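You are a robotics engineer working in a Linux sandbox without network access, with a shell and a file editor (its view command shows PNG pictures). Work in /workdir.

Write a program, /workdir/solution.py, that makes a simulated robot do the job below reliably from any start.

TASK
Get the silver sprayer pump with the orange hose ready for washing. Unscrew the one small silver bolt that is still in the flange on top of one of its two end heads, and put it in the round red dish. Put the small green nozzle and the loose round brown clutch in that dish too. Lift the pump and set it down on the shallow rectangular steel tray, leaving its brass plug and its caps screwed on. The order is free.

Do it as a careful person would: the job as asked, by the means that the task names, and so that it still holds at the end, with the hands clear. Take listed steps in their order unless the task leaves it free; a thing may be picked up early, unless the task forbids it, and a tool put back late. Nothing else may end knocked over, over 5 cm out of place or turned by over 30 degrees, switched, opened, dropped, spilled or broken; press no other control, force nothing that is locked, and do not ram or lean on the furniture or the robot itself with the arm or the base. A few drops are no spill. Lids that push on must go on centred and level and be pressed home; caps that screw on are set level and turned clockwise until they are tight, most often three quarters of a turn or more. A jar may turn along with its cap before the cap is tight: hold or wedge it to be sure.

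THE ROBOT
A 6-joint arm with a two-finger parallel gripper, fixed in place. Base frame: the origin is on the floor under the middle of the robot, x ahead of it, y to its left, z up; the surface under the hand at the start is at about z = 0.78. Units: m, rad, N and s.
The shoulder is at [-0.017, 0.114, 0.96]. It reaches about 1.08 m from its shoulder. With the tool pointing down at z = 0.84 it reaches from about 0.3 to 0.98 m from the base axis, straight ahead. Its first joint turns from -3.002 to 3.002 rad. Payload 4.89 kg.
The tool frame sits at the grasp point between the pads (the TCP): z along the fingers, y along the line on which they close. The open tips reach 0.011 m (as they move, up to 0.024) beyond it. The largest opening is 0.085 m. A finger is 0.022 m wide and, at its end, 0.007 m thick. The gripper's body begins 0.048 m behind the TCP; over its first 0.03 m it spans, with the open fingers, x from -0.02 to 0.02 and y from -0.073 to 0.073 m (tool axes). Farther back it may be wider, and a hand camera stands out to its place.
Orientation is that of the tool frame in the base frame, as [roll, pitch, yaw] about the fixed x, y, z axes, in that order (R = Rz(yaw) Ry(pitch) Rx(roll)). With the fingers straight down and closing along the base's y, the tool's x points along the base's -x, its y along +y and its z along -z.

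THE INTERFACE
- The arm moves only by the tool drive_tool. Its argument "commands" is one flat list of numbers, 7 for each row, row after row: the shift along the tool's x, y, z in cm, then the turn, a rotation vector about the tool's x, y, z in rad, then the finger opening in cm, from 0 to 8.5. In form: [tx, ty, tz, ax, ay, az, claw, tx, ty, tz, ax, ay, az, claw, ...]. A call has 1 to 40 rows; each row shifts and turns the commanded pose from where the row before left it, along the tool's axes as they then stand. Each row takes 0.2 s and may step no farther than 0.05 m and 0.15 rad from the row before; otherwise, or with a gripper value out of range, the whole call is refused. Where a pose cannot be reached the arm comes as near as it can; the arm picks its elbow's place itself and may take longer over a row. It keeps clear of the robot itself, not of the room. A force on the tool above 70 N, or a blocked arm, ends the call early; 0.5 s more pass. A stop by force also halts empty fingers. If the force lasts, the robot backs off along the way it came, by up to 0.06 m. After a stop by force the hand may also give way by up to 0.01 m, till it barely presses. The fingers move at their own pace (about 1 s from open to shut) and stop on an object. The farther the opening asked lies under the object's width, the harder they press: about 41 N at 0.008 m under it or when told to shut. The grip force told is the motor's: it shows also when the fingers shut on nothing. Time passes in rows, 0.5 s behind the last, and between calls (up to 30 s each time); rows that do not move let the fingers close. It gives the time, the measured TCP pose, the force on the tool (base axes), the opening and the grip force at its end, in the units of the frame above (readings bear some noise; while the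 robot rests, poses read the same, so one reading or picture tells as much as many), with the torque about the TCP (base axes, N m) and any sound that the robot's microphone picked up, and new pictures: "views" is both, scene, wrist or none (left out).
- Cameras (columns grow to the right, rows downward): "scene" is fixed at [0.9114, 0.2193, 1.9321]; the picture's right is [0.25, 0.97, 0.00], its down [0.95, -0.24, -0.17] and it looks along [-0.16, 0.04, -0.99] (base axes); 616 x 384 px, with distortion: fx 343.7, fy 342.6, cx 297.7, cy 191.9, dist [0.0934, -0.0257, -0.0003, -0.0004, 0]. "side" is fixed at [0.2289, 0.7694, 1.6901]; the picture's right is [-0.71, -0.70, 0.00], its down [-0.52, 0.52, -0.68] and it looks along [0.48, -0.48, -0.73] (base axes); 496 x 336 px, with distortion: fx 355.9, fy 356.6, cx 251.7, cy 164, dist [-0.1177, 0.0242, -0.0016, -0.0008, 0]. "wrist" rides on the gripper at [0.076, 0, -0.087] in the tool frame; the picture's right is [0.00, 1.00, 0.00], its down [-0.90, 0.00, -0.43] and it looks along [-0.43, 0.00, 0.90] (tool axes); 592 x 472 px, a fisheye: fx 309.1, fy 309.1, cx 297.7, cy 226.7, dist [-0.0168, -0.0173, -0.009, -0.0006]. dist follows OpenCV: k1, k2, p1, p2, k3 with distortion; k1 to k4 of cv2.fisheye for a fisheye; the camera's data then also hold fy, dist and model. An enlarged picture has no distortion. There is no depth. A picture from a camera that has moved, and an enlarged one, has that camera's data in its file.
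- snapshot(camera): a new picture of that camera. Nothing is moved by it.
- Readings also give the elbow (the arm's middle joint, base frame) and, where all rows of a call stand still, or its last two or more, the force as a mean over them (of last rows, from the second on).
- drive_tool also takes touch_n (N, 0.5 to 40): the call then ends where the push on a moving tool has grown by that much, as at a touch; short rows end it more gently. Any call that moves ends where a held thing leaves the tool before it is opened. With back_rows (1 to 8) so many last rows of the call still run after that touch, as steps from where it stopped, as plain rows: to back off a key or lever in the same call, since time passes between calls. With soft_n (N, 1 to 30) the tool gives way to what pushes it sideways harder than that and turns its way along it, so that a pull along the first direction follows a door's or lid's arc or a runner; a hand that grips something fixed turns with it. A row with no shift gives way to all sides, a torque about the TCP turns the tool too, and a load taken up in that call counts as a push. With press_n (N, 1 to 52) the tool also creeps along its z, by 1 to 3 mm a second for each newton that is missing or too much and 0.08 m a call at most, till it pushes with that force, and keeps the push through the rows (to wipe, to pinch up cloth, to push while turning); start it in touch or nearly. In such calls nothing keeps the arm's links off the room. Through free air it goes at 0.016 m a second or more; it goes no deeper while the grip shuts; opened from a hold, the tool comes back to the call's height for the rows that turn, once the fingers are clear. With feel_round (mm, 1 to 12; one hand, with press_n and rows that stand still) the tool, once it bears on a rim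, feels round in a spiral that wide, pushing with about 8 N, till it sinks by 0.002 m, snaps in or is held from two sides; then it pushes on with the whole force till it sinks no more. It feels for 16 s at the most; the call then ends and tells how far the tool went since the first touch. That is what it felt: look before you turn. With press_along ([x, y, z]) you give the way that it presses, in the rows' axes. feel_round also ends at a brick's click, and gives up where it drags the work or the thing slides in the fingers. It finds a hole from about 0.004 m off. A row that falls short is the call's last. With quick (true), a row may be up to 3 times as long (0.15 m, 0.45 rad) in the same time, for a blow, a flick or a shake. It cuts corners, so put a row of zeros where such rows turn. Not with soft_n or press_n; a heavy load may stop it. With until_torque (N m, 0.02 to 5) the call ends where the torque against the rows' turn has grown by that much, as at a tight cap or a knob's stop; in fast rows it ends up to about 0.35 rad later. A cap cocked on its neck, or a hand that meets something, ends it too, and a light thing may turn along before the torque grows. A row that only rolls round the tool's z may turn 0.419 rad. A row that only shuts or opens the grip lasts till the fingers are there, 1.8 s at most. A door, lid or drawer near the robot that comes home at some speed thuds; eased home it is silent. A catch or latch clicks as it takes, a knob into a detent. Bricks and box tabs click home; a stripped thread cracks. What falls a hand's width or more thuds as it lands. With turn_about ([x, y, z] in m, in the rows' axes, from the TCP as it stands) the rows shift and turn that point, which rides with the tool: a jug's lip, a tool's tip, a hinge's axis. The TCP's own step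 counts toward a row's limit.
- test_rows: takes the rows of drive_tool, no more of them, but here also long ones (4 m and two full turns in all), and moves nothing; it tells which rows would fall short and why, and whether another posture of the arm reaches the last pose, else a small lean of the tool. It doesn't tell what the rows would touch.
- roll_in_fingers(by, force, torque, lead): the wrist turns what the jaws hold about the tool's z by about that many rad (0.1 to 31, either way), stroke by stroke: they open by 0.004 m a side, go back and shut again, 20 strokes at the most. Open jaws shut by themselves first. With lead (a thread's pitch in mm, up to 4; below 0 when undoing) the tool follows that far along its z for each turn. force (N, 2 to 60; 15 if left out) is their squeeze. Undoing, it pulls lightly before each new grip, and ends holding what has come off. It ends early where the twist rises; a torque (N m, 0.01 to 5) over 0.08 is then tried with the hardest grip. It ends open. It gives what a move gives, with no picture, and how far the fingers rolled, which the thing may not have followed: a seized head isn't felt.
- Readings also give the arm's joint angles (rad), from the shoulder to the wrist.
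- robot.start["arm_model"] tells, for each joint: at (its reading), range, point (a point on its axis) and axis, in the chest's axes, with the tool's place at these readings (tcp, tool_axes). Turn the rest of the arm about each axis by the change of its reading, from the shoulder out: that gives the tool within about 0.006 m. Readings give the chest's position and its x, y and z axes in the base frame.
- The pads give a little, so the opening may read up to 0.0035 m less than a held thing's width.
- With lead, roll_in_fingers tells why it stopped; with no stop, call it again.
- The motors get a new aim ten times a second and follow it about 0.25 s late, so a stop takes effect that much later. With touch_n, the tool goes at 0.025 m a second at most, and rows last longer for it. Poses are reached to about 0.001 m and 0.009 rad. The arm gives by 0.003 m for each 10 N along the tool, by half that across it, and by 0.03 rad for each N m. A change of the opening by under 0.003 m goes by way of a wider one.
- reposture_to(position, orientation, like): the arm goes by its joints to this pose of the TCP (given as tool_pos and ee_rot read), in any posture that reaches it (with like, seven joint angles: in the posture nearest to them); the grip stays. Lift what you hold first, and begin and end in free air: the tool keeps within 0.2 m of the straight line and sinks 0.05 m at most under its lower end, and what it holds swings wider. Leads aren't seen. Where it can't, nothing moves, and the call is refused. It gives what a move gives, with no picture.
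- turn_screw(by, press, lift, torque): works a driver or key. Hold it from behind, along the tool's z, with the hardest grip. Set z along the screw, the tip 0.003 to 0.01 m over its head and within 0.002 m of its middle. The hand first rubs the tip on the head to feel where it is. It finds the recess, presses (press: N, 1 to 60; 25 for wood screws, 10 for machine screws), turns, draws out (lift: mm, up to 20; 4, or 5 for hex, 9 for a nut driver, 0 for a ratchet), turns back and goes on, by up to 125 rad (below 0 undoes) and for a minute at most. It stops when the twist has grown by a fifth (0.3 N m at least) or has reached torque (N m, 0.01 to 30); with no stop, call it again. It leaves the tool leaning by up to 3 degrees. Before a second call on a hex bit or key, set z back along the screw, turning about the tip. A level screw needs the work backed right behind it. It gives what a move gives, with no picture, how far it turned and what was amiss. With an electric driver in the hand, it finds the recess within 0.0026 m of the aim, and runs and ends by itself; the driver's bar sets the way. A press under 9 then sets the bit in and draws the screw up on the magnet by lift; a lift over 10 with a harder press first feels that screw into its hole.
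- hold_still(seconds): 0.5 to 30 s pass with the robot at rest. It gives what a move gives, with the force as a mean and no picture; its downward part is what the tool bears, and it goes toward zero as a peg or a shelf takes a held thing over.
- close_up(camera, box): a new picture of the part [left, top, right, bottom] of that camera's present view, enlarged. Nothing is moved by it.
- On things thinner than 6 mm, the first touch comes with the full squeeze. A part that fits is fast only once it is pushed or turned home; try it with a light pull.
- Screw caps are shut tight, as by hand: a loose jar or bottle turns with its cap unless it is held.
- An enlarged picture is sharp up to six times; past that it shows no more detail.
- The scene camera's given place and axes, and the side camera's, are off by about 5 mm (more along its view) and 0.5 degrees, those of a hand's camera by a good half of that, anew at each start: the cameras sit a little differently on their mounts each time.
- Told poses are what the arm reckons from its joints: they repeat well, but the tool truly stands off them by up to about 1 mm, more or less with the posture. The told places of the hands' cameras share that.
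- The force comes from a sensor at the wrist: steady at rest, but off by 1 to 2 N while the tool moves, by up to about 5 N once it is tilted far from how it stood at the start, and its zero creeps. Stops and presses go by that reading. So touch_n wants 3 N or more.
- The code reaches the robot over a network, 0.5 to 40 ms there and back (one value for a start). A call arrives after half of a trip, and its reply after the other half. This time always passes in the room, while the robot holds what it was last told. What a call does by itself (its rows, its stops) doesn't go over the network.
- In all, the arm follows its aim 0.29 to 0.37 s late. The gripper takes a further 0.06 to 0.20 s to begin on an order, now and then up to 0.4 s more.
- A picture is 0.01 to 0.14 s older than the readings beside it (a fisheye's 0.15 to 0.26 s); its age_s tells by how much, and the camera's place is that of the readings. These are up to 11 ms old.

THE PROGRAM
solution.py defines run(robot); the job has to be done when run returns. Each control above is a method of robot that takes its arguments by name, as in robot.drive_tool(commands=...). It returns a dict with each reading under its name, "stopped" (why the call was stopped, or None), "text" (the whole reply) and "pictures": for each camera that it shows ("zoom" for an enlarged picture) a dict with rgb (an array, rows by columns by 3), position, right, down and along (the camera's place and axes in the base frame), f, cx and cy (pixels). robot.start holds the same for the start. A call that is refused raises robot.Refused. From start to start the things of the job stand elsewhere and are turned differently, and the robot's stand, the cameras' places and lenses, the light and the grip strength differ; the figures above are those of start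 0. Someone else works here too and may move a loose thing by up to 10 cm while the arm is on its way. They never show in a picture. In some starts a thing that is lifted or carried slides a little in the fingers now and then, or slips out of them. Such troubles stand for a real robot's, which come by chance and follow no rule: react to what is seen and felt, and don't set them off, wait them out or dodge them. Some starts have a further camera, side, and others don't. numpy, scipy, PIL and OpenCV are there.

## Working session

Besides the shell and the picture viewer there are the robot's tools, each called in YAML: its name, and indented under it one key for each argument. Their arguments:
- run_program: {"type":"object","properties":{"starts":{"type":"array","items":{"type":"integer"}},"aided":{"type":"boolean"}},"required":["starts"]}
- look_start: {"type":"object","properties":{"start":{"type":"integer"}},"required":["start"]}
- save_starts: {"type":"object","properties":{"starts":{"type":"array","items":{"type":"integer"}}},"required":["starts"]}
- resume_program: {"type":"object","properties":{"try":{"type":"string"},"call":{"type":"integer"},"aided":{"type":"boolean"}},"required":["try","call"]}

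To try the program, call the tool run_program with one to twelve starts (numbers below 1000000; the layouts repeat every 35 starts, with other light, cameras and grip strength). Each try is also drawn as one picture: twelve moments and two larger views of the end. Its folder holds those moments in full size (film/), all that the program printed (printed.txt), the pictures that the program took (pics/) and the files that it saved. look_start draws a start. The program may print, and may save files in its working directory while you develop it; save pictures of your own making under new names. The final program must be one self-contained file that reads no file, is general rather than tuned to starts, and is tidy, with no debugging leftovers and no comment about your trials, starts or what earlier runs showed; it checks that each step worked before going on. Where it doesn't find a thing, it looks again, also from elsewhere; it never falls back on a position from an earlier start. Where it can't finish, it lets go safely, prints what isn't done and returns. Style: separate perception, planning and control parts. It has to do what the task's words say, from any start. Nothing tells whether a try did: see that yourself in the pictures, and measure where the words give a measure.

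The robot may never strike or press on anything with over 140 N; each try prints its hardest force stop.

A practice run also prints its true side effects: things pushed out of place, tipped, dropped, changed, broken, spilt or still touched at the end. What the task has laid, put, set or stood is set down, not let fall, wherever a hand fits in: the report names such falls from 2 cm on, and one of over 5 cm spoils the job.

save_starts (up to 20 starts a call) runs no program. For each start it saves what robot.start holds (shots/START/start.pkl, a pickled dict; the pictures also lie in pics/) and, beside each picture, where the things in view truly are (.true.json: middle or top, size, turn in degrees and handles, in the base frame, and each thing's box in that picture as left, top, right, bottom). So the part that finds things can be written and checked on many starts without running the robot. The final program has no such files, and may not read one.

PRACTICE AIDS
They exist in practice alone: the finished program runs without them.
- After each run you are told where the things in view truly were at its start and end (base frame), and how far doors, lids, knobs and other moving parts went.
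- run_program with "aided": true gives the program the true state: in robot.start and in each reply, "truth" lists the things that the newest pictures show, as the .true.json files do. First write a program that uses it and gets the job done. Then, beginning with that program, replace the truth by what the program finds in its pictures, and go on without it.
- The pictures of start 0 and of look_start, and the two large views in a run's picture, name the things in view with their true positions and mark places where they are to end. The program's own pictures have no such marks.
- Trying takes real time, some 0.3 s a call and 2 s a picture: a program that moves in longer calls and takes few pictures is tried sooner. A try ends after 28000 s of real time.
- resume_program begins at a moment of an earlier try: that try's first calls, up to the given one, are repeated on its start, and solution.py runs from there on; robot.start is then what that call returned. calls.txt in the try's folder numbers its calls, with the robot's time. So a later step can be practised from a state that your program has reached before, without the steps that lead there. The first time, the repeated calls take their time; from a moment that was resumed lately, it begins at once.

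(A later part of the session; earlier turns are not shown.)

run_program:
  starts: [54,56,42,49]
  aided: true

```text
start 54: the program ran to its end; ended at 995 s after 529 calls; force stops 0; side effects: spanner was pushed out of place; picture: runs/039_start54/film.png
truly, at the start (base frame, m): green nozzle middle [0.644, 0.36, 0.784], turned -158.0 degrees; red tank lid middle [1.018, 0.012, 0.794], turned -2.0 degrees; sprayer pump middle [0.77, 0.475, 0.825], turned -82.0 degrees; steel parts tray middle [0.45, 0.23, 0.791], turned -90.0 degrees; loose clutch middle [0.646, 0.32, 0.785], turned -90.0 degrees; green screwdriver middle [0.755, -0.314, 0.941], turned -58.0 degrees; cleaning brush middle [0.806, -0.295, 0.94], turned 122.0 degrees; 19 mm plug spanner middle [0.834, -0.258, 0.945], turned -59.0 degrees; long T-spanner middle [0.702, -0.014, 0.796], turned 16.0 degrees; tool tray middle [0.831, -0.285, 0.942], turned -58.0 degrees; 4.5 mm T-handle hex key middle [0.666, -0.032, 0.785], turned -80.0 degrees; yellow screwdriver middle [0.888, -0.24, 0.943], turned -59.0 degrees; small screwdriver middle [0.595, 0.049, 0.786], turned 162.0 degrees; 12 mm spanner middle [0.868, -0.253, 0.938], turned -58.0 degrees; 24 mm spanner middle [0.48, -0.372, 0.787], turned -88.0 degrees; teal screwdriver middle [0.906, -0.227, 0.943], turned -57.0 degrees
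truly, at the end (base frame, m): green nozzle middle [0.975, 0.008, 0.793], turned -137.0 degrees; red tank lid middle [1.018, 0.012, 0.794], turned -2.0 degrees; sprayer pump middle [0.448, 0.236, 0.831], turned 0.0 degrees; steel parts tray middle [0.45, 0.23, 0.791], turned -90.0 degrees; loose clutch middle [1.014, 0.016, 0.797], turned -68.0 degrees; head bolt middle [0.57, 0.291, 0.861], turned 0.0 degrees; 10 mm spanner middle [0.691, 0.283, 0.783], turned -176.0 degrees; grease cup middle [0.542, 0.227, 0.838], turned 180.0 degrees; drain plug middle [0.449, 0.287, 0.873], turned 0.0 degrees; oil cap middle [0.449, 0.323, 0.839], turned 0.0 degrees; blue rag middle [0.72, 0.067, 0.793]; small screwdriver middle [0.595, 0.049, 0.786], turned 162.0 degrees; short T-spanner middle [0.544, 0.51, 0.786], turned 18.0 degrees; chain sprocket middle [0.81, 0.518, 0.782], turned -90.0 degrees; 4 mm T-handle hex key middle [0.794, -0.009, 0.785], turned -86.0 degrees; steel pin middle [0.8, 0.034, 0.789], turned -172.0 degrees
truly, parts that move: clutch drum turns from 0 (shut) to 360 (open) degrees: 0 at the start, 0 to 0 on the way, 0 at the end; clutch rotor turns from 0 (shut) to 360 (open) degrees: 0 at the start, 0 to 0 on the way, 0 at the end; primer bulb slides from 0 (shut) to 6 (open) mm: -0 at the start, -0 to -0 on the way, -0 at the end
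0 hard 36N ok
2 light 6N SLIP after 9 s at [695. 302. 910.] from tilt 0: ([0.699, 0.302, 0.783], -160.0, 0) V56
3 hard 36N SLIP after 4 s at [692. 299. 909.] from tilt 0: ([0.699, 0.302, 0.783], -159.0, 0) V59
4 light 6N SLIP after 4 s at [693. 300. 909.] from tilt 0: ([0.694, 0.316, 0.783], -158.0, 0) V62
4 hard 36N ok
6 light 6N SLIP after 3 s at [728. 326. 898.] from tilt 0: ([0.728, 0.333, 0.783], -93.0, 0) V68
6 hard 36N ok
8 light 6N SLIP after 4 s at [727. 326. 909.] from tilt 0: ([0.721, 0.332, 0.783], -97.0, 0) V74
8 hard 36N ok
10 light 7N SLIP after 4 s at [728. 326. 909.] from tilt 0: ([0.735, 0.331, 0.783], -86.0, 0) V80
11 hard 26N SLIP after 1 s at [736. 326. 808.] from tilt 0: ([0.736, 0.331, 0.783], -87.0, 0) V83
11 light 6N ok
12 hard 36N ok
14 light 6N SLIP after 11 s at [730. 326. 886.] from tilt 0: ([0.742, 0.328, 0.783], -87.0, 0) V92
14 hard 36N ok
15 light 6N ok
17 hard 35N SLIP after 3 s at [730. 326. 843.] from tilt 0: ([0.731, 0.332, 0.783], -92.0, 0) V101
17 light 0N ok
19 hard 36N SLIP after 7 s at [687. 298. 909.] from tilt 0: ([0.705, 0.313, 0.783], -136.0, 0) V107
19 light 7N ok
20 hard 36N ok
22 light 7N SLIP after 12 s at [729. 326. 813.] from tilt 0: ([0.731, 0.332, 0.783], -88.0, 0) V116
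22 hard 36N ok
24 light 5N SLIP after 7 s at [682. 292. 910.] from tilt 0: ([0.683, 0.302, 0.783], -162.0, 0) V122
25 hard 36N SLIP after 7 s at [692. 301. 910.] from tilt 0: ([0.756, 0.166, 0.783], -142.0, 0) V125

start 56: the program ran to its end; ended at 1039 s after 549 calls; force stops 0; side effects: none; picture: runs/039_start56/film.png
truly, at the start (base frame, m): green nozzle middle [0.644, 0.36, 0.784], turned -158.0 degrees; red tank lid middle [1.001, -0.016, 0.794], turned 4.0 degrees; sprayer pump middle [0.77, 0.475, 0.825], turned -82.0 degrees; steel parts tray middle [0.45, 0.23, 0.791], turned -90.0 degrees; loose clutch middle [0.646, 0.32, 0.785], turned -90.0 degrees; short T-spanner middle [0.544, 0.51, 0.786], turned 18.0 degrees; clutch drum middle [0.693, 0.464, 0.825], turned to 0.0 degrees (shut 0.0, open 360.0); grease cup middle [0.775, 0.381, 0.833], turned 98.0 degrees; clutch rotor middle [0.425, 0.675, 0.84], turned to -0.0 degrees (shut 0.0, open 360.0); stripped engine middle [0.451, 0.697, 0.844], turned -90.0 degrees; 10 mm spanner middle [0.729, 0.332, 0.783], turned -92.0 degrees; clutch rotor middle [0.661, 0.635, 0.846], turned to 0.0 degrees (shut 0.0, open 360.0); grease cup middle [0.749, 0.567, 0.833], turned 98.0 degrees; drain plug middle [0.822, 0.482, 0.865], turned -82.0 degrees; valve cover middle [0.693, 0.593, 0.787], turned -70.0 degrees; black-hooded engine middle [0.679, 0.686, 0.87], turned -90.0 degrees
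truly, at the end (base frame, m): green nozzle middle [0.977, -0.029, 0.788], turned 139.0 degrees; red tank lid middle [1.001, -0.016, 0.794], turned 4.0 degrees; sprayer pump middle [0.447, 0.234, 0.826], turned -1.0 degrees; steel parts tray middle [0.45, 0.23, 0.791], turned -90.0 degrees; loose clutch middle [1.014, 0.002, 0.796], turned -109.0 degrees; 10 mm spanner middle [0.729, 0.333, 0.783], turned -93.0 degrees; head bolt middle [0.569, 0.29, 0.854], turned -1.0 degrees; grease cup middle [0.541, 0.225, 0.834], turned 179.0 degrees; chain sprocket middle [0.81, 0.518, 0.782], turned -90.0 degrees; blue rag middle [0.72, 0.067, 0.793]; short T-spanner middle [0.544, 0.51, 0.786], turned 18.0 degrees; air filter cover middle [0.811, 0.578, 0.791], turned -100.0 degrees; valve cover middle [0.693, 0.593, 0.787], turned -70.0 degrees; oil cap middle [0.448, 0.321, 0.83], turned -1.0 degrees; drain plug middle [0.448, 0.287, 0.866], turned -1.0 degrees; 4 mm T-handle hex key middle [0.794, -0.009, 0.785], turned -86.0 degrees
truly, parts that move: clutch drum turns from 0 (shut) to 360 (open) degrees: 0 at the start, 0 to 0 on the way, 0 at the end; clutch rotor turns from 0 (shut) to 360 (open) degrees: -0 at the start, -0 to -0 on the way, -0 at the end; clutch rotor turns from 0 (shut) to 360 (open) degrees: 0 at the start, 0 to 0 on the way, 0 at the end; clutch rotor turns from 0 (shut) to 360 (open) degrees: 0 at the start, 0 to 0 on the way, 0 at the end; primer bulb slides from 0 (shut) to 6 (open) mm: -0 at the start, -0 to -0 on the way, -0 at the end; starter handle slides from 0 (shut) to 450 (open) mm: -0 at the start, -0 to -0 on the way, -0 at the end
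While trying to clutch: what the fingers held has slipped out.
While trying to clutch: what the fingers held has slipped out.
0 hard 27N ok
1 light 7N ok
2 hard 27N ok
3 light 7N ok
5 hard 27N SLIP after 4 s at [729. 326. 910.] from tilt 0: ([0.725, 0.332, 0.783], -104.0, 0) V75
6 light 7N SLIP after 4 s at [722. 325. 909.] from tilt 0: ([0.725, 0.332, 0.783], -104.0, 0) V78
7 hard 27N SLIP after 3 s at [722. 325. 894.] from tilt 0: ([0.742, 0.324, 0.782], -115.0, 179) V81
7 light 7N ok
9 hard 27N SLIP after 4 s at [729. 326. 909.] from tilt 179: ([0.732, 0.335, 0.79], -104.0, 90) V87
10 nudged ([0.743, 0.332, 0.782], -104.0, 179) V88
10 hard 27N ok
12 light 7N SLIP after 5 s at [720. 320. 910.] from tilt 179: ([0.801, 0.306, 0.783], -98.0, 0) V94
13 hard 27N SLIP after 12 s at [729. 326. 861.] from tilt 0: ([0.728, 0.33, 0.783], -84.0, 0) V97
13 a move was refused (-0.2 is not a number from 0 to 8.5)
14 hard 26N ok
16 light 6N SLIP after 4 s at [729. 325. 908.] from tilt 0: ([0.739, 0.333, 0.783], -88.0, 0) V106
17 hard 27N SLIP after 3 s at [739. 326. 889.] from tilt 0: ([0.74, 0.333, 0.783], -87.0, 0) V109
17 light 7N ok
18 hard 27N ok
20 light 7N SLIP after 8 s at [679. 290. 909.] from tilt 0: ([0.691, 0.295, 0.783], -170.0, 0) V118
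20 hard 26N ok
21 light 7N ok
23 hard 26N SLIP after 11 s at [718. 317. 910.] from tilt 0: ([0.718, 0.321, 0.783], -114.0, 0) V127
24 light 7N SLIP after 4 s at [714. 315. 906.] from tilt 0: ([0.715, 0.321, 0.783], -119.0, 0) V130
25 hard 26N SLIP after 10 s at [723. 321. 910.] from tilt 0: ([0.711, 0.317, 0.783], -128.0, 0) V133
25 light 7N ok

start 42: the program ran to its end; ended at 1192 s after 617 calls; force stops 0; side effects: spanner was pushed out of place; spanner was dropped, not set down; picture: runs/039_start42/film.png
truly, at the start (base frame, m): green nozzle middle [0.644, 0.31, 0.784], turned -158.0 degrees; red tank lid middle [0.995, -0.047, 0.794], turned 3.0 degrees; sprayer pump middle [0.77, 0.425, 0.825], turned -82.0 degrees; steel parts tray middle [0.45, 0.18, 0.791], turned -90.0 degrees; loose clutch middle [0.646, 0.27, 0.785], turned -90.0 degrees; clutch rotor middle [0.425, 0.625, 0.84], turned to -0.0 degrees (shut 0.0, open 360.0); primer bulb middle [0.395, 0.687, 0.873], slid to -0.0 (shut 0.0, open 0.006); stripped engine middle [0.451, 0.647, 0.844], turned -90.0 degrees; short T-spanner middle [0.544, 0.46, 0.786], turned 18.0 degrees; choke lever middle [0.437, 0.721, 0.893], turned to 0.0 degrees (shut 0.0, open 60.0)
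truly, at the end (base frame, m): green nozzle middle [1.017, -0.006, 0.788], turned 157.0 degrees; red tank lid middle [0.995, -0.047, 0.794], turned 3.0 degrees; sprayer pump middle [0.45, 0.186, 0.831], turned 0.0 degrees; steel parts tray middle [0.45, 0.18, 0.791], turned -90.0 degrees; loose clutch middle [0.993, -0.045, 0.797], turned -172.0 degrees; head bolt middle [0.571, 0.241, 0.861], turned 0.0 degrees; 10 mm spanner middle [0.713, 0.267, 0.783], turned -128.0 degrees; grease cup middle [0.544, 0.177, 0.838], turned 180.0 degrees; drain plug middle [0.45, 0.237, 0.873], turned 0.0 degrees; chain sprocket middle [0.81, 0.468, 0.782], turned -90.0 degrees; oil cap middle [0.45, 0.273, 0.839], turned 0.0 degrees; blue rag middle [0.72, 0.017, 0.793]; short T-spanner middle [0.544, 0.46, 0.786], turned 18.0 degrees; air filter cover middle [0.811, 0.528, 0.791], turned -100.0 degrees; valve cover middle [0.693, 0.543, 0.787], turned -70.0 degrees; clutch rotor middle [0.661, 0.585, 0.846], turned to 0.0 degrees (shut 0.0, open 360.0)
truly, parts that move: clutch rotor turns from 0 (shut) to 360 (open) degrees: -0 at the start, -0 to -0 on the way, 0 at the end; primer bulb slides from 0 (shut) to 6 (open) mm: -0 at the start, -0 to -0 on the way, -0 at the end; choke lever turns from 0 (shut) to 60 (open) degrees: 0 at the start, 0 to 0 on the way, 0 at the end; clutch drum turns from 0 (shut) to 360 (open) degrees: 0 at the start, 0 to 0 on the way, 0 at the end
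While trying to pump: what the fingers held has slipped out.
While trying to pump: what the fingers held has slipped out.
0 hard 26N ok
1 light 4N ok
2 hard 27N ok
4 light 4N SLIP after 8 s at [678. 241. 909.] from tilt 0: ([0.689, 0.244, 0.783], -173.0, 0) V83
4 hard 27N ok
6 light 5N SLIP after 3 s at [730. 275. 898.] from tilt 0: ([0.729, 0.28, 0.783], -104.0, 0) V89
6 hard 27N ok
8 light 4N SLIP after 12 s at [730. 276. 821.] from tilt 0: ([0.729, 0.282, 0.783], -93.0, 0) V95
9 hard 27N SLIP after 8 s at [679. 241. 910.] from tilt 0: ([0.687, 0.241, 0.783], -178.0, 0) V98
10 light 4N SLIP after 8 s at [725. 272. 910.] from tilt 0: ([0.711, 0.264, 0.783], -126.0, 0) V101
11 hard 27N SLIP after 6 s at [678. 240. 909.] from tilt 0: ([0.697, 0.25, 0.783], -157.0, 0) V104
12 light 4N SLIP after 9 s at [720. 270. 909.] from tilt 0: ([0.716, 0.276, 0.783], -115.0, 0) V107
13 hard 27N SLIP after 10 s at [716. 266. 908.] from tilt 0: ([0.706, 0.26, 0.783], -140.0, 0) V110
13 light 5N ok
15 hard 27N SLIP after 5 s at [716. 266. 909.] from tilt 0: ([0.722, 0.272, 0.783], -104.0, 0) V116
15 light 5N ok
16 hard 26N ok
17 light 5N ok
18 hard 27N ok
20 light 5N SLIP after 11 s at [723. 271. 909.] from tilt 0: ([0.722, 0.271, 0.783], -106.0, 0) V131
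21 hard 27N SLIP after 3 s at [719. 265. 903.] from tilt 0: ([0.721, 0.27, 0.783], -107.0, 0) V134
21 light 4N ok
23 hard 27N SLIP after 10 s at [714. 265. 908.] from tilt 0: ([0.706, 0.258, 0.783], -144.0, 0) V140
23 light 5N ok
24 hard 27N ok

start 49: the program ran to its end; ended at 1004 s after 532 calls; force stops 0; side effects: none; picture: runs/039_start49/film.png
truly, at the start (base frame, m): green nozzle middle [0.644, 0.36, 0.784], turned -158.0 degrees; red tank lid middle [1.032, 0.045, 0.794], turned 102.0 degrees; sprayer pump middle [0.77, 0.475, 0.825], turned -82.0 degrees; steel parts tray middle [0.45, 0.23, 0.791], turned -90.0 degrees; loose clutch middle [0.646, 0.32, 0.785], turned -90.0 degrees; clutch rotor middle [0.425, 0.675, 0.84], turned to -0.0 degrees (shut 0.0, open 360.0); primer bulb middle [0.395, 0.737, 0.873], slid to -0.0 (shut 0.0, open 0.006); stripped engine middle [0.451, 0.697, 0.844], turned -90.0 degrees; short T-spanner middle [0.544, 0.51, 0.786], turned 18.0 degrees; choke lever middle [0.437, 0.771, 0.893], turned to 0.0 degrees (shut 0.0, open 60.0)
truly, at the end (base frame, m): red tank lid middle [1.032, 0.045, 0.794], turned 102.0 degrees; sprayer pump middle [0.448, 0.23, 0.827], turned 0.0 degrees; steel parts tray middle [0.45, 0.23, 0.791], turned -90.0 degrees; loose clutch middle [1.013, 0.054, 0.796], turned -147.0 degrees; 10 mm spanner middle [0.729, 0.332, 0.783], turned -92.0 degrees; chain sprocket middle [0.81, 0.518, 0.782], turned -90.0 degrees; blue rag middle [0.72, 0.067, 0.793]; short T-spanner middle [0.544, 0.51, 0.786], turned 18.0 degrees; air filter cover middle [0.811, 0.578, 0.791], turned -100.0 degrees; valve cover middle [0.693, 0.593, 0.787], turned -70.0 degrees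; oil cap middle [0.448, 0.318, 0.829], turned 0.0 degrees; drain plug middle [0.448, 0.284, 0.866], turned 0.0 degrees; 4 mm T-handle hex key middle [0.794, -0.009, 0.785], turned -86.0 degrees; steel pin middle [0.8, 0.034, 0.789], turned -172.0 degrees; stop wire middle [1.027, 0.282, 0.785]; small screwdriver middle [0.595, 0.049, 0.786], turned 162.0 degrees
truly, parts that move: clutch rotor turns from 0 (shut) to 360 (open) degrees: -0 at the start, -0 to -0 on the way, 0 at the end; primer bulb slides from 0 (shut) to 6 (open) mm: -0 at the start, -0 to -0 on the way, -0 at the end; choke lever turns from 0 (shut) to 60 (open) degrees: 0 at the start, 0 to 0 on the way, -0 at the end; clutch drum turns from 0 (shut) to 360 (open) degrees: 0 at the start, -0.2 to 0.2 on the way, 0.2 at the end; clutch rotor turns from 0 (shut) to 360 (open) degrees: 0 at the start, 0 to 0 on the way, 0 at the end; clutch rotor turns from 0 (shut) to 360 (open) degrees: -0 at the start, -0 to -0 on the way, -0 at the end
1 hard 30N SLIP after 3 s at [729. 324. 895.] from tilt 0: ([0.73, 0.332, 0.783], -87.0, 0) V52
1 light 8N ok
2 hard 30N ok
3 light 8N ok
4 hard 30N ok
6 light 7N SLIP after 6 s at [696. 303. 909.] from tilt 0: ([0.702, 0.309, 0.783], -144.0, 0) V67
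6 hard 30N ok
7 light 8N ok
9 hard 30N SLIP after 4 s at [728. 325. 909.] from tilt 0: ([0.728, 0.33, 0.783], -91.0, 0) V76
10 light 8N SLIP after 10 s at [698. 304. 909.] from tilt 0: ([0.692, 0.294, 0.783], -170.0, 0) V79
11 hard 30N SLIP after 9 s at [728. 326. 908.] from tilt 0: ([0.702, 0.337, 0.782], -102.0, 179) V82
12 light 8N SLIP after 3 s at [699. 329. 891.] from tilt 179: ([0.704, 0.337, 0.782], -102.0, 179) V85
13 hard 30N SLIP after 5 s at [698. 323. 909.] from tilt 179: ([0.646, 0.356, 0.782], -117.0, 179) V88
14 light 7N SLIP after 10 s at [727. 324. 910.] from tilt 179: ([0.715, 0.318, 0.782], -122.0, 179) V91
14 hard 30N ok
15 light 7N ok
17 hard 30N SLIP after 4 s at [728. 325. 907.] from tilt 179: ([0.728, 0.333, 0.782], -86.0, 179) V100
17 light 8N ok
19 hard 30N SLIP after 4 s at [729. 325. 907.] from tilt 179: ([0.729, 0.332, 0.782], -92.0, 179) V106
20 light 8N SLIP after 11 s at [717. 317. 909.] from tilt 179: ([0.709, 0.313, 0.782], -136.0, 179) V109
20 hard 30N ok
21 light 8N ok
22 hard 30N ok
23 light 8N ok
25 hard 30N SLIP after 11 s at [722. 320. 909.] from tilt 179: ([0.733, 0.301, 0.783], -127.0, 0) V124
25 light 8N ok
```

```bash
cd /workdir && wc -l src/* && cat build.sh && cat dev/pf.sh && cat dev/x6.py
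```

```text
  138 src/p1_geometry.py
  297 src/p2_perception.py
  151 src/p2_scout.py
  113 src/p2_shapes.py
  294 src/p3_planning.py
  215 src/p4_control.py
  318 src/p5_job.py
 1526 total
#!/bin/bash
# build.sh [dev] [extra]
cd /workdir
cat src/p1_geometry.py src/p2_perception.py src/p2_shapes.py src/p2_scout.py src/p3_planning.py src/p4_control.py src/p5_job.py > solution.py
[ -n "$2" ] && cat $2 >> solution.py
[ "$1" = dev ] && cat dev/trace.py >> solution.py
python3 -m py_compile solution.py && python3 -m pyflakes solution.py 2>/dev/null; true
#!/bin/bash
grep -E 'TRUE (pump|steel)|OFFSET|size_up_pump ->|fit_in_space .* 0.00[2] |fit_in_space .* 0.012 |locate \[|^ *[0-9.]+ *!.*(take_pump |set_pump)|> (take_pump_home|lower_pump|bring_pump|take )|left the tool' /workdir/runs/$1/log.txt | sed 's/fit_in_space \(\[[^]]*\]\) pump P([^)]*) \([0-9.]*\) .*->/fit \2 ->/; s/locate \(\[[^]]*\]\) tray P([^)]*) .*->/tray \1 ->/; s/> \(lower_pump\|take_pump_home\|bring_pump\).*/> \1/; s/size_up_pump -> \[\[V\([0-9]*\)[^]]*\]/SIZE V\1/; s/steel parts //; s/stopped in row.*left the tool.*/LEFT/; s/  */ /g' | cut -c1-110


def run(robot):
    job = Job(robot); arm, scout, hand = job.arm, job.scout, job.hand
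    job.attempt("look", job.look_pump_over)
    job.attempt("clutch", lambda: job.put_in_dish(LOOSE_CLUTCH))
    job.attempt("nozzle", lambda: job.put_in_dish(LOOSE_NOZZLE))
    job.attempt("pump", job.set_pump_in_tray)
    home = scout.find(SPANNER)[1]
    def truth():
        arm.travel(viewpoint(home.point(SPANNER.middle) - (0.03, 0, 0)), 0.024)
        t = [t for t in robot.snapshot(camera="wrist")["truth"] if t["name"] == "10 mm spanner"]
        return t[0] if t else None
    note = ""
    for k in range(26):
        t = truth(); scout.look()
        if note or t is None: print(k, note, t and (t["centre"], t["yaw"], t["tilt"]), "V%d" % (len(_VIEWS) - 1))
        note = ""
        if t is None: break
        c = at_height(t["centre"], BENCH)
        try:
            if 40 < t["tilt"] < 140:
                a = natural(np.radians(t["yaw"]), c); side = heading(a + np.pi / 2)
                p = Pose(c - 0.02 * side + (fingertip(0) + 9 * MM) * UP, a)
                arm.travel(p.moved(0.03 * UP), 0.0); arm.move(p, speed=SLOW, settle=1)
                arm.move(p.moved(0.022 * side), speed=SLOW, settle=1); note = "nudged"
                continue
            view = scout.look()
            place = locate(view, SPANNER, Place(c), 0.08)
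            place = scout.measure(view, SPANNER, place)
            grasp = plan_grasp(LOOSE_SPANNER, place, view, hand.obstacles(LOOSE_SPANNER))
            arm.travel(grasp.moved(0.015 * UP), 0.024); arm.move(grasp.moved(0.5 * MM * UP), speed=SLOW, settle=1); arm.grip(0.0)
            hand.part = LOOSE_SPANNER
            light = k % 2
            if light: arm.grip(arm.width - 2 * MM)
            mode = "%s %.0fN" % ("light" if light else "hard", arm.reading["finger_force"])
            t0 = arm.reading["t"]; note = ""
            try:
                clear = grasp.moved(4 * MM * UP + drawing_out(place, hand.obstacles(LOOSE_SPANNER)))
                hand.carry(grasp.moved(4 * MM * UP), speed=GENTLE)
                hand.carry(clear, clear.at(OVER_PUMP + fingertip(0)))
                back = place.carrying(grasp, home); back = replace(back, yaw=natural(back.yaw, back.pos))
                hand.carry(replace(back.moved((-0.05, -0.035, 0)), yaw=back.yaw - 1.5).at(OVER_PUMP + fingertip(0)))
                hand.carry(back.at(OVER_PUMP + fingertip(0)), back.moved(5 * MM * UP))
                hand.carry(back.moved(0.5 * MM * UP), speed=GENTLE)
                hand.release(); print(k, mode, "ok")
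            except Slipped:
                note = "%s SLIP after %.0f s at %s from tilt %s:" % (mode, arm.reading["t"] - t0, np.round(arm.pose.pos * 1000), t["tilt"])
                hand.let_go()
        except Trouble as e:
            print(k, e); hand.let_go()
```

```bash
cd /workdir && cat src/p1_geometry.py src/p2_perception.py
```

```text
"""Get the sprayer pump ready for washing.

The loose clutch, the green nozzle and the bolt from the pump's flange go into the red dish,
then the pump is set down in the steel tray. Units are m, rad, N and s, in the base frame.
"""
from contextlib import suppress
from dataclasses import astuple, dataclass, replace
from functools import cached_property, lru_cache

import cv2
import numpy as np
from scipy.optimize import differential_evolution, least_squares
from scipy.spatial.transform import Rotation

MM = 0.001
BENCH = 0.78
UP = np.array([0.0, 0.0, 1.0])


class Trouble(Exception):
    """A step did not go as planned."""


class Slipped(Trouble):
    def __init__(self):
        super().__init__("what the fingers held has slipped out")


# ======================================================================================
# Geometry
# ======================================================================================

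def heading(angle):
    """The level unit vector at this angle from the base's x axis."""
    return np.array([np.cos(angle), np.sin(angle), 0.0])


def bearing(vector):
    return float(np.arctan2(vector[1], vector[0]))


def wrap(angle, period=2 * np.pi):
    return (angle + period / 2) % period - period / 2


def apart(a, b):
    """The level distance between points."""
    return np.linalg.norm(np.asarray(a)[..., :2] - np.asarray(b)[..., :2], axis=-1)


def at_height(point, z):
    return np.array([point[0], point[1], z])


def turned(points, angle):
    return np.asarray(points, float) @ Rotation.from_euler("z", angle).as_matrix().T


def attitude(yaw, lean, roll):
    return Rotation.from_euler("ZYX", np.transpose([yaw, -lean, roll])).as_matrix()


def angles_of(matrix, near):
    """The yaw, lean and roll of an attitude, with the yaw counted close to a given one."""
    yaw, pitch, roll = Rotation.from_matrix(matrix).as_euler("ZYX")
    return near + wrap(yaw - near), -pitch, roll


POINTING_DOWN = np.diag([-1.0, 1.0, -1.0])


@dataclass(frozen=True)
class Pose:
    """A pose of the tool. At yaw 0 the camera is on the robot's side and the fingers close
    along y; a positive lean tips the fingers away from the camera's side."""
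    pos: np.ndarray
    yaw: float = 0.0
    lean: float = 0.0
    roll: float = 0.0

    @property
    def rotation(self):
        return attitude(self.yaw, self.lean, self.roll) @ POINTING_DOWN

    def point(self, in_tool):
        return self.pos + np.asarray(in_tool, float) @ self.rotation.T

    def moved(self, shift):
        return replace(self, pos=self.pos + shift)

    def at(self, z):
        return replace(self, pos=at_height(self.pos, z))

    def toward(self, other, part):
        return Pose(*(mine + part * (theirs - mine) for mine, theirs in zip(astuple(self), astuple(other))))

    @staticmethod
    def placing(in_tool, point, yaw, lean=0.0):
        """The pose that brings a point riding with the tool to a point in the room."""
        return Pose(point - Pose(np.zeros(3), yaw, lean).point(in_tool), yaw, lean)


@dataclass(frozen=True)
class Place:
    """Where a thing is: its origin, its turn about the vertical, any tilt, and how well it matched."""
    pos: np.ndarray
    angle: float = 0.0
    lean: float = 0.0
    roll: float = 0.0
    score: float = 0.0

    @property
    def rotation(self):
        return attitude(self.angle, self.lean, self.roll)

    @property
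    def tilt(self):
        return np.hypot(self.lean, self.roll)

    def point(self, own):
        return self.pos + np.asarray(own, float) @ self.rotation.T

    def own(self, point):
        return (np.asarray(point) - self.pos) @ self.rotation

    def at(self, z):
        return replace(self, pos=at_height(self.pos, z))

    def carrying(self, pose, other, period=2 * np.pi):
        """Where a pose that rides with the thing comes to when the thing is at another place."""
        other = replace(other, angle=self.angle + wrap(other.angle - self.angle, period))
        axes = other.rotation @ self.rotation.T @ pose.rotation
        return Pose(other.point(self.own(pose.pos)), *angles_of(axes @ POINTING_DOWN, pose.yaw + other.angle - self.angle))

    def carried(self, start, end):
        """Where the thing comes to when the hand takes it from one pose to another."""
        turn = end.rotation @ start.rotation.T
        return Place(end.pos + turn @ (self.pos - start.pos), *angles_of(turn @ self.rotation, self.angle + end.yaw - start.yaw))
# ======================================================================================
# Perception
# ======================================================================================

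class View:
    """A picture together with its camera."""

    def __init__(self, picture, shift=(0, 0, 0), twist=(0, 0, 0), balance=None):
        self.rgb = np.ascontiguousarray(picture["rgb"])
        self.position = np.array(picture["position"]) + shift
        self.axes = Rotation.from_rotvec(twist).apply([picture[axis] for axis in ("right", "down", "along")])
        self.focal = np.array([picture["f"], picture.get("fy") or picture["f"]])
        self.centre = np.array([picture["cx"], picture["cy"]])
        self.fisheye = picture.get("model") == "fisheye"
        self.radial = list(picture.get("dist", ()))[:4 if self.fisheye else 2]
        if balance is None:
            colours = self.rgb[::4, ::4].reshape(-1, 3).astype(np.float32)
            grey = np.median(colours[(colours.max(1) > 60) & (colours.max(1) < 250)], axis=0)
            balance = grey.mean() / grey
        self.balance = balance

    def project(self, points):
        """The pixels of points; those far outside the lens's field get (-1000, -1000)."""
        local = (np.asarray(points) - self.position) @ self.axes.T
        off_axis = np.linalg.norm(local[..., :2], axis=-1, keepdims=True) + 1e-9
        angle = np.arctan2(off_axis, local[..., 2:])
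        spread = angle if self.fisheye else np.tan(np.minimum(angle, 1.0))
        spread = spread * np.polyval([*self.radial[::-1], 1.0], spread ** 2)
        pixels = self.centre + self.focal * local[..., :2] / off_axis * spread
        return np.where(angle < 1.0, pixels, -1000.0)

    def grain(self, point):
        """The size of one pixel at a point."""
        return np.linalg.norm(point - self.position) / self.focal[0]

    def passes(self, target, point):
        """How far from a point, on its level, the line of sight to a target passes."""
        sight = target - self.position
        return apart(self.position + sight * (point[2] - self.position[2]) / sight[2], point)


class Plan:
    """What a view shows, redrawn as a square plan of one level. Cell [i, j] lies i steps
    along x and j steps along y from the corner."""

    def __init__(self, view, centre, cells, step, blur=0.0):
        offsets = step * np.arange(-cells, cells + 1)
        self.points = centre + np.stack(np.meshgrid(offsets, offsets, 0.0, indexing="ij"), -1)[:, :, 0]
        pixels = view.project(self.points).astype(np.float32)
        self.seen = np.all((pixels >= 1) & (pixels <= np.array(view.rgb.shape[1::-1]) - 2), axis=-1)
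        grain = view.grain(centre)
        source = cv2.GaussianBlur(view.rgb, (0, 0), max(0.3, 0.35 * step / grain))
        self.rgb = cv2.remap(source, pixels, None, cv2.INTER_LINEAR, borderMode=cv2.BORDER_REPLICATE)
        self.rgb = (self.rgb * view.balance).astype(np.float32)
        self.blur = max(0.7, 0.6 * grain / step, blur / step)
        self.step = step
        self.layers = {}

    def layer(self, name):
        """How strongly each cell shows a colour (by name) or an edge (by its direction's number)."""
        if name not in self.layers:
            self.layers[name] = np.where(self.seen, self.work_out(name), 0).astype(np.float32)
        return self.layers[name]

    def share(self, name, points):
        """The mean of a layer at these points."""
        cells = np.rint((np.asarray(points) - self.points[0, 0])[:, :2] / self.step).astype(int)
        return float(self.layer(name)[tuple(np.clip(cells, 0, len(self.points) - 1).T)].mean())

    def work_out(self, name):
        if name == "busy":
            return ramp(np.abs(self.edges), 0.3, 0.7)
        if not isinstance(name, str):
            twice = 2 * np.pi * name / DIRECTIONS
            return np.cos(twice) * self.edges.real + np.sin(twice) * self.edges.imag
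        red, green, blue = np.moveaxis(self.rgb + 8, -1, 0)
        if name == "red":
            return ramp(1 - green / red, 0.3, 0.5) * ramp((green - blue) / (red - np.minimum(blue, red - 1)), 0.3, 0.15)
        if name == "orange":
            return ramp(1 - blue / red, 0.3, 0.5) * ramp((green - blue) / (red - np.minimum(blue, red - 1)), 0.15, 0.3)
        if name == "green":
            return ramp(1 - red / green, 0.2, 0.45) * ramp(1 - blue / green, 0.1, 0.25)
        if name == "warm":
            return ramp(1 - blue / red, 0.03, 0.2)
        shade = np.log(red + green + blue)
        span, full = {"light": (8 * MM, 0.4), "ridge": (2 * MM, 0.12)}[name]
        return np.clip((shade - cv2.GaussianBlur(shade, (0, 0), span / self.step)) / full, -1, 1)

    @cached_property
    def edges(self):
        return edge_field(self.rgb, self.blur)


def edge_field(rgb, blur):
    """Edges as complex numbers: twice the direction across them, with a strength of up to one."""
    shade = cv2.GaussianBlur(np.log(rgb.astype(np.float32) + 20), (0, 0), blur)
    slope = (np.gradient(shade, axis=0) + 1j * np.gradient(shade, axis=1)) * 3 * blur
    energy = np.mean(np.abs(slope) ** 2, axis=-1).astype(np.float32)
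    size = 2 * int(round(1.5 * blur)) + 1
    return np.mean(slope ** 2, axis=-1) / (cv2.dilate(energy, np.ones((size, size))) + 0.1 ** 2)


def ramp(value, zero, one):
    return np.clip((value - zero) / (one - zero), 0, 1)


DIRECTIONS = 16


@dataclass(frozen=True)
class Stroke:
    """Points of a thing, all at one height, where a layer should be high (or, with a
    negative weight, low). Edge points also have the direction across their edge."""
    layer: str
    points: np.ndarray
    across: np.ndarray
    weight: float


def line(layer, height, corners, count, weight=1.0):
    """Points spread evenly along a line through corners; lengths are in mm."""
    corners = np.array(corners, float) @ [1, 1j]
    sides = np.diff(corners)
    ends = np.concatenate([[0], np.cumsum(np.abs(sides))])
    stations = (np.arange(count) + 0.5) / count * ends[-1]
    points = np.interp(stations, ends, corners)
    across = np.angle(sides[np.searchsorted(ends, stations) - 1]) + np.pi / 2
    return Stroke(layer, MM * np.column_stack([points.real, points.imag, np.full(count, height)]), across, weight)


def ring(layer, height, centre, radius, count, weight=1.0, arc=(0, 360)):
    angles = np.radians(np.linspace(*arc, 2 * count + 1))[1::2]
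    points = np.array(centre) + radius * np.column_stack([np.cos(angles), np.sin(angles)])
    return Stroke(layer, MM * np.column_stack([points, np.full(count, height)]), angles, weight)


def box(left, right, low, high):
    return [(left, low), (right, low), (right, high), (left, high), (left, low)]


@dataclass(frozen=True)
class Shape:
    """What a thing looks like from above. It is matched on grids from coarse to fine, at each of
    some heights above a guess, and counts as found with a score of at least sure."""
    name: str
    strokes: list
    coarse: float
    fine: float
    period: float = 2 * np.pi
    sure: float = 0.5
    heights: tuple = (0.0,)

    @cached_property
    def radius(self):
        return max(apart(stroke.points, (0, 0)).max() for stroke in self.strokes)

    @cached_property
    def middle(self):
        points = np.vstack([stroke.points for stroke in self.strokes])
        return (points.min(axis=0) + points.max(axis=0)) / 2


def match(views, shape, guess, reach, swing, step, count=1):
    """The best places for a shape within reach and swing of a guess, on a grid of this step."""
    cells, margin = int(np.ceil(reach / step)), int(shape.radius / step) + 2
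    plans = {z: [Plan(view, guess.pos + z * UP, cells + margin, step, 1.5 * shape.fine) for view in views]
             for z in {stroke.points[0, 2] for stroke in shape.strokes}}

    @lru_cache(maxsize=None)
    def layer(z, name):
        return np.mean([plan.layer(name) for plan in plans[z]], axis=0)

    swing = min(swing, shape.period / 2)
    angles = guess.angle + np.linspace(-swing, swing, 2 * int(np.ceil(swing * shape.radius / step / 1.5)) + 1)
    size = 2 * cells + 1
    best, best_angle = np.full((size, size), -np.inf, np.float32), np.zeros((size, size))
    for angle in angles:
        total = np.zeros((size, size), np.float32)
        for stroke in shape.strokes:
            z = stroke.points[0, 2]
            corners = margin + np.rint(turned(stroke.points, angle)[:, :2] / step).astype(int)
            directions = np.rint((stroke.across + angle) / np.pi * DIRECTIONS).astype(int) % DIRECTIONS
            part = np.zeros_like(total)
            for (i, j), direction in zip(corners.tolist(), directions.tolist()):
                part += layer(z, direction if stroke.layer == "edge" else stroke.layer)[i:i + size, j:j + size]
            total += part * np.float32(stroke.weight / len(corners))
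        best_angle[total > best] = angle
        best = np.maximum(best, total)
    best /= sum(stroke.weight for stroke in shape.strokes if stroke.weight > 0)
    places = []
    for _ in range(count):
        i, j = np.unravel_index(np.argmax(best), best.shape)
        places.append(Place(guess.pos + step * np.array([i - cells, j - cells, 0]), best_angle[i, j],
                            score=float(best[i, j])))
        best[max(0, i - margin):i + margin, max(0, j - margin):j + margin] = -np.inf
    return places


def refine(views, shape, place):
    """Sharpens a coarse match. The score is that of the first finer grid."""
    step, scores = shape.coarse, []
    while step > shape.fine:
        reach, step = (1.5 if scores else 2.5) * step, max(step / 2.5, shape.fine)
        place, = match(views, shape, place, reach, reach / shape.radius, step)
        scores.append(place.score)
    return replace(place, score=scores[0])


def locate(views, shape, guess, reach, swing=np.pi):
    """The best match near a guess, however poor, in one view or in a list of them."""
    views = views if isinstance(views, list) else [views]
    best, second = match(views, shape, guess, reach, swing, shape.coarse, count=2)
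    places = [best, second] if second.score > 0.6 * best.score else [best]
    return max((refine(views, shape, place) for place in places), key=lambda place: place.score)


def fit_in_space(views, shape, guess, reach, swing, blur):
    """The place and tilt, within reach and swing of a guess, at which a shape's edges agree best with some views."""
    strokes = [stroke for stroke in shape.strokes if stroke.layer == "edge"]
    points = np.vstack([stroke.points for stroke in strokes])
    along = np.array([heading(across + np.pi / 2) for stroke in strokes for across in stroke.across])
    weights = np.concatenate([np.full(len(stroke.points), stroke.weight / len(stroke.points)) for stroke in strokes])
    pivot = np.average(points, axis=0, weights=weights)
    dashes, centre = np.stack([points, points + MM * along]) - pivot, guess.point(pivot)
    angles = np.array([guess.angle, guess.lean, guess.roll])
    fields = [edge_field(view.rgb, max(0.7, blur / view.grain(centre))) for view in views]
    fields = [np.dstack([field.real, field.imag]).astype(np.float32) for field in fields]

    def mismatch(changes):
        axes = attitude(*(angles[:, None] + changes[3:]))
        placed = centre + changes[:3].T[:, None] + dashes[:, None] @ axes.transpose(0, 2, 1)
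        agreement = []
        for view, field in zip(views, fields):
            start, end = view.project(placed).astype(np.float32)
            edges = cv2.remap(field, start, None, cv2.INTER_LINEAR) @ [1, 1j]
            agreement.append(-(edges * np.exp(-2j * np.angle((end - start) @ [1j, 1]))).real)
        return -np.average(np.mean(agreement, axis=0), axis=-1, weights=weights)

    best = differential_evolution(mismatch, [(-reach, reach)] * 3 + [(-swing, swing)] * 3, popsize=20, maxiter=80,
                                  tol=0, mutation=(0.3, 0.8), recombination=0.9, seed=0, polish=False,
                                  vectorized=True, updating="deferred")
    angles += best.x[3:]
    return Place(centre + best.x[:3] - attitude(*angles) @ pivot, *angles, score=-best.fun)


def candidates(view, shape):
    """Likely places of a thing anywhere in an overview, best first."""
    middle = view.position + view.axes[2] * (BENCH - view.position[2]) / view.axes[2, 2]
    middle = at_height((middle + view.position) / 2, BENCH)
    if view.grain(middle) > shape.coarse:
        return []
    places = match([view], shape, Place(middle), min(0.65, 0.8 * (view.position[2] - BENCH)), np.pi, shape.coarse, 3)
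    places = sorted((refine([view], shape, place) for place in places), key=lambda place: -place.score)
    return [place for place in places if place.score > 0.7 * shape.sure]


def fit_mount(sightings, pump, mount):
    """The hand camera's shift and twist on its mount, and the pump's place, that best explain
    where the pump's ports were seen. A sighting is (tool axes, view, place seen, port)."""
    def misses(values):
        place = Place(pump.pos + (*values[:2], 0), pump.angle + values[2])
        errors = [(mount + values[3:]) / np.repeat([2.5 * MM, 0.005], 3)]
        for axes, view, seen, port in sightings:
            ray = Rotation.from_rotvec(axes @ values[6:]).apply(seen.pos + PORT_HEIGHT * UP - view.position)
            eye, target = view.position + axes @ values[3:6], place.point(port) + PORT_HEIGHT * UP
            errors.append((eye + ray * (target[2] - eye[2]) / ray[2] - target)[:2] / (0.2 * MM))
        return np.concatenate(errors)

    values = least_squares(misses, np.zeros(9), x_scale=1 * MM).x
    return mount + values[3:], Place(pump.pos + (*values[:2], 0), pump.angle + values[2], score=pump.score)


def difference(before, after, slack, discount=0.0):
    """How far each cell of a plan differs from all within slack cells in an earlier one, whatever
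    the exposure. With a discount, changes count for less where there was much to be seen."""
    was, now = np.log(before.rgb + 20), np.log(after.rgb + 20)
    now -= np.median(now - was, axis=(0, 1))
    near = np.ones((2 * slack + 1,) * 2)
    low, high = cv2.erode(was, near), cv2.dilate(was, near)
    beyond = np.maximum(now - high, low - now).max(axis=-1) - discount * (high - low).max(axis=-1)
    return cv2.GaussianBlur((beyond * (before.seen & after.seen)).clip(0), (0, 0), 2.5)


def area_changed(before, after):
    """The area in which two plans of the dish's floor differ."""
    inside = apart(after.points, after.points.mean(axis=(0, 1))) < 66 * MM
    return np.sum(difference(before, after, 1)[inside] > 0.25) * after.step ** 2


def newcomers(before, after, centre):
    """The middles of small patches that differ between two views from one pose, clearest first."""
    old, new = (Plan(view, centre + 5 * MM * UP, 200, 1 * MM) for view in (before, after))
    change = difference(old, new, 3, 0.3) * (apart(new.points, centre) < 0.2)
    count, labels = cv2.connectedComponents((change > 0.08).astype(np.uint8))
    patches = sorted((labels == label for label in range(1, count)), key=lambda patch: -change[patch].max())
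    return [at_height(np.average(new.points[patch], axis=0, weights=change[patch]), BENCH)
            for patch in patches if 10 < patch.sum() < 900]
```

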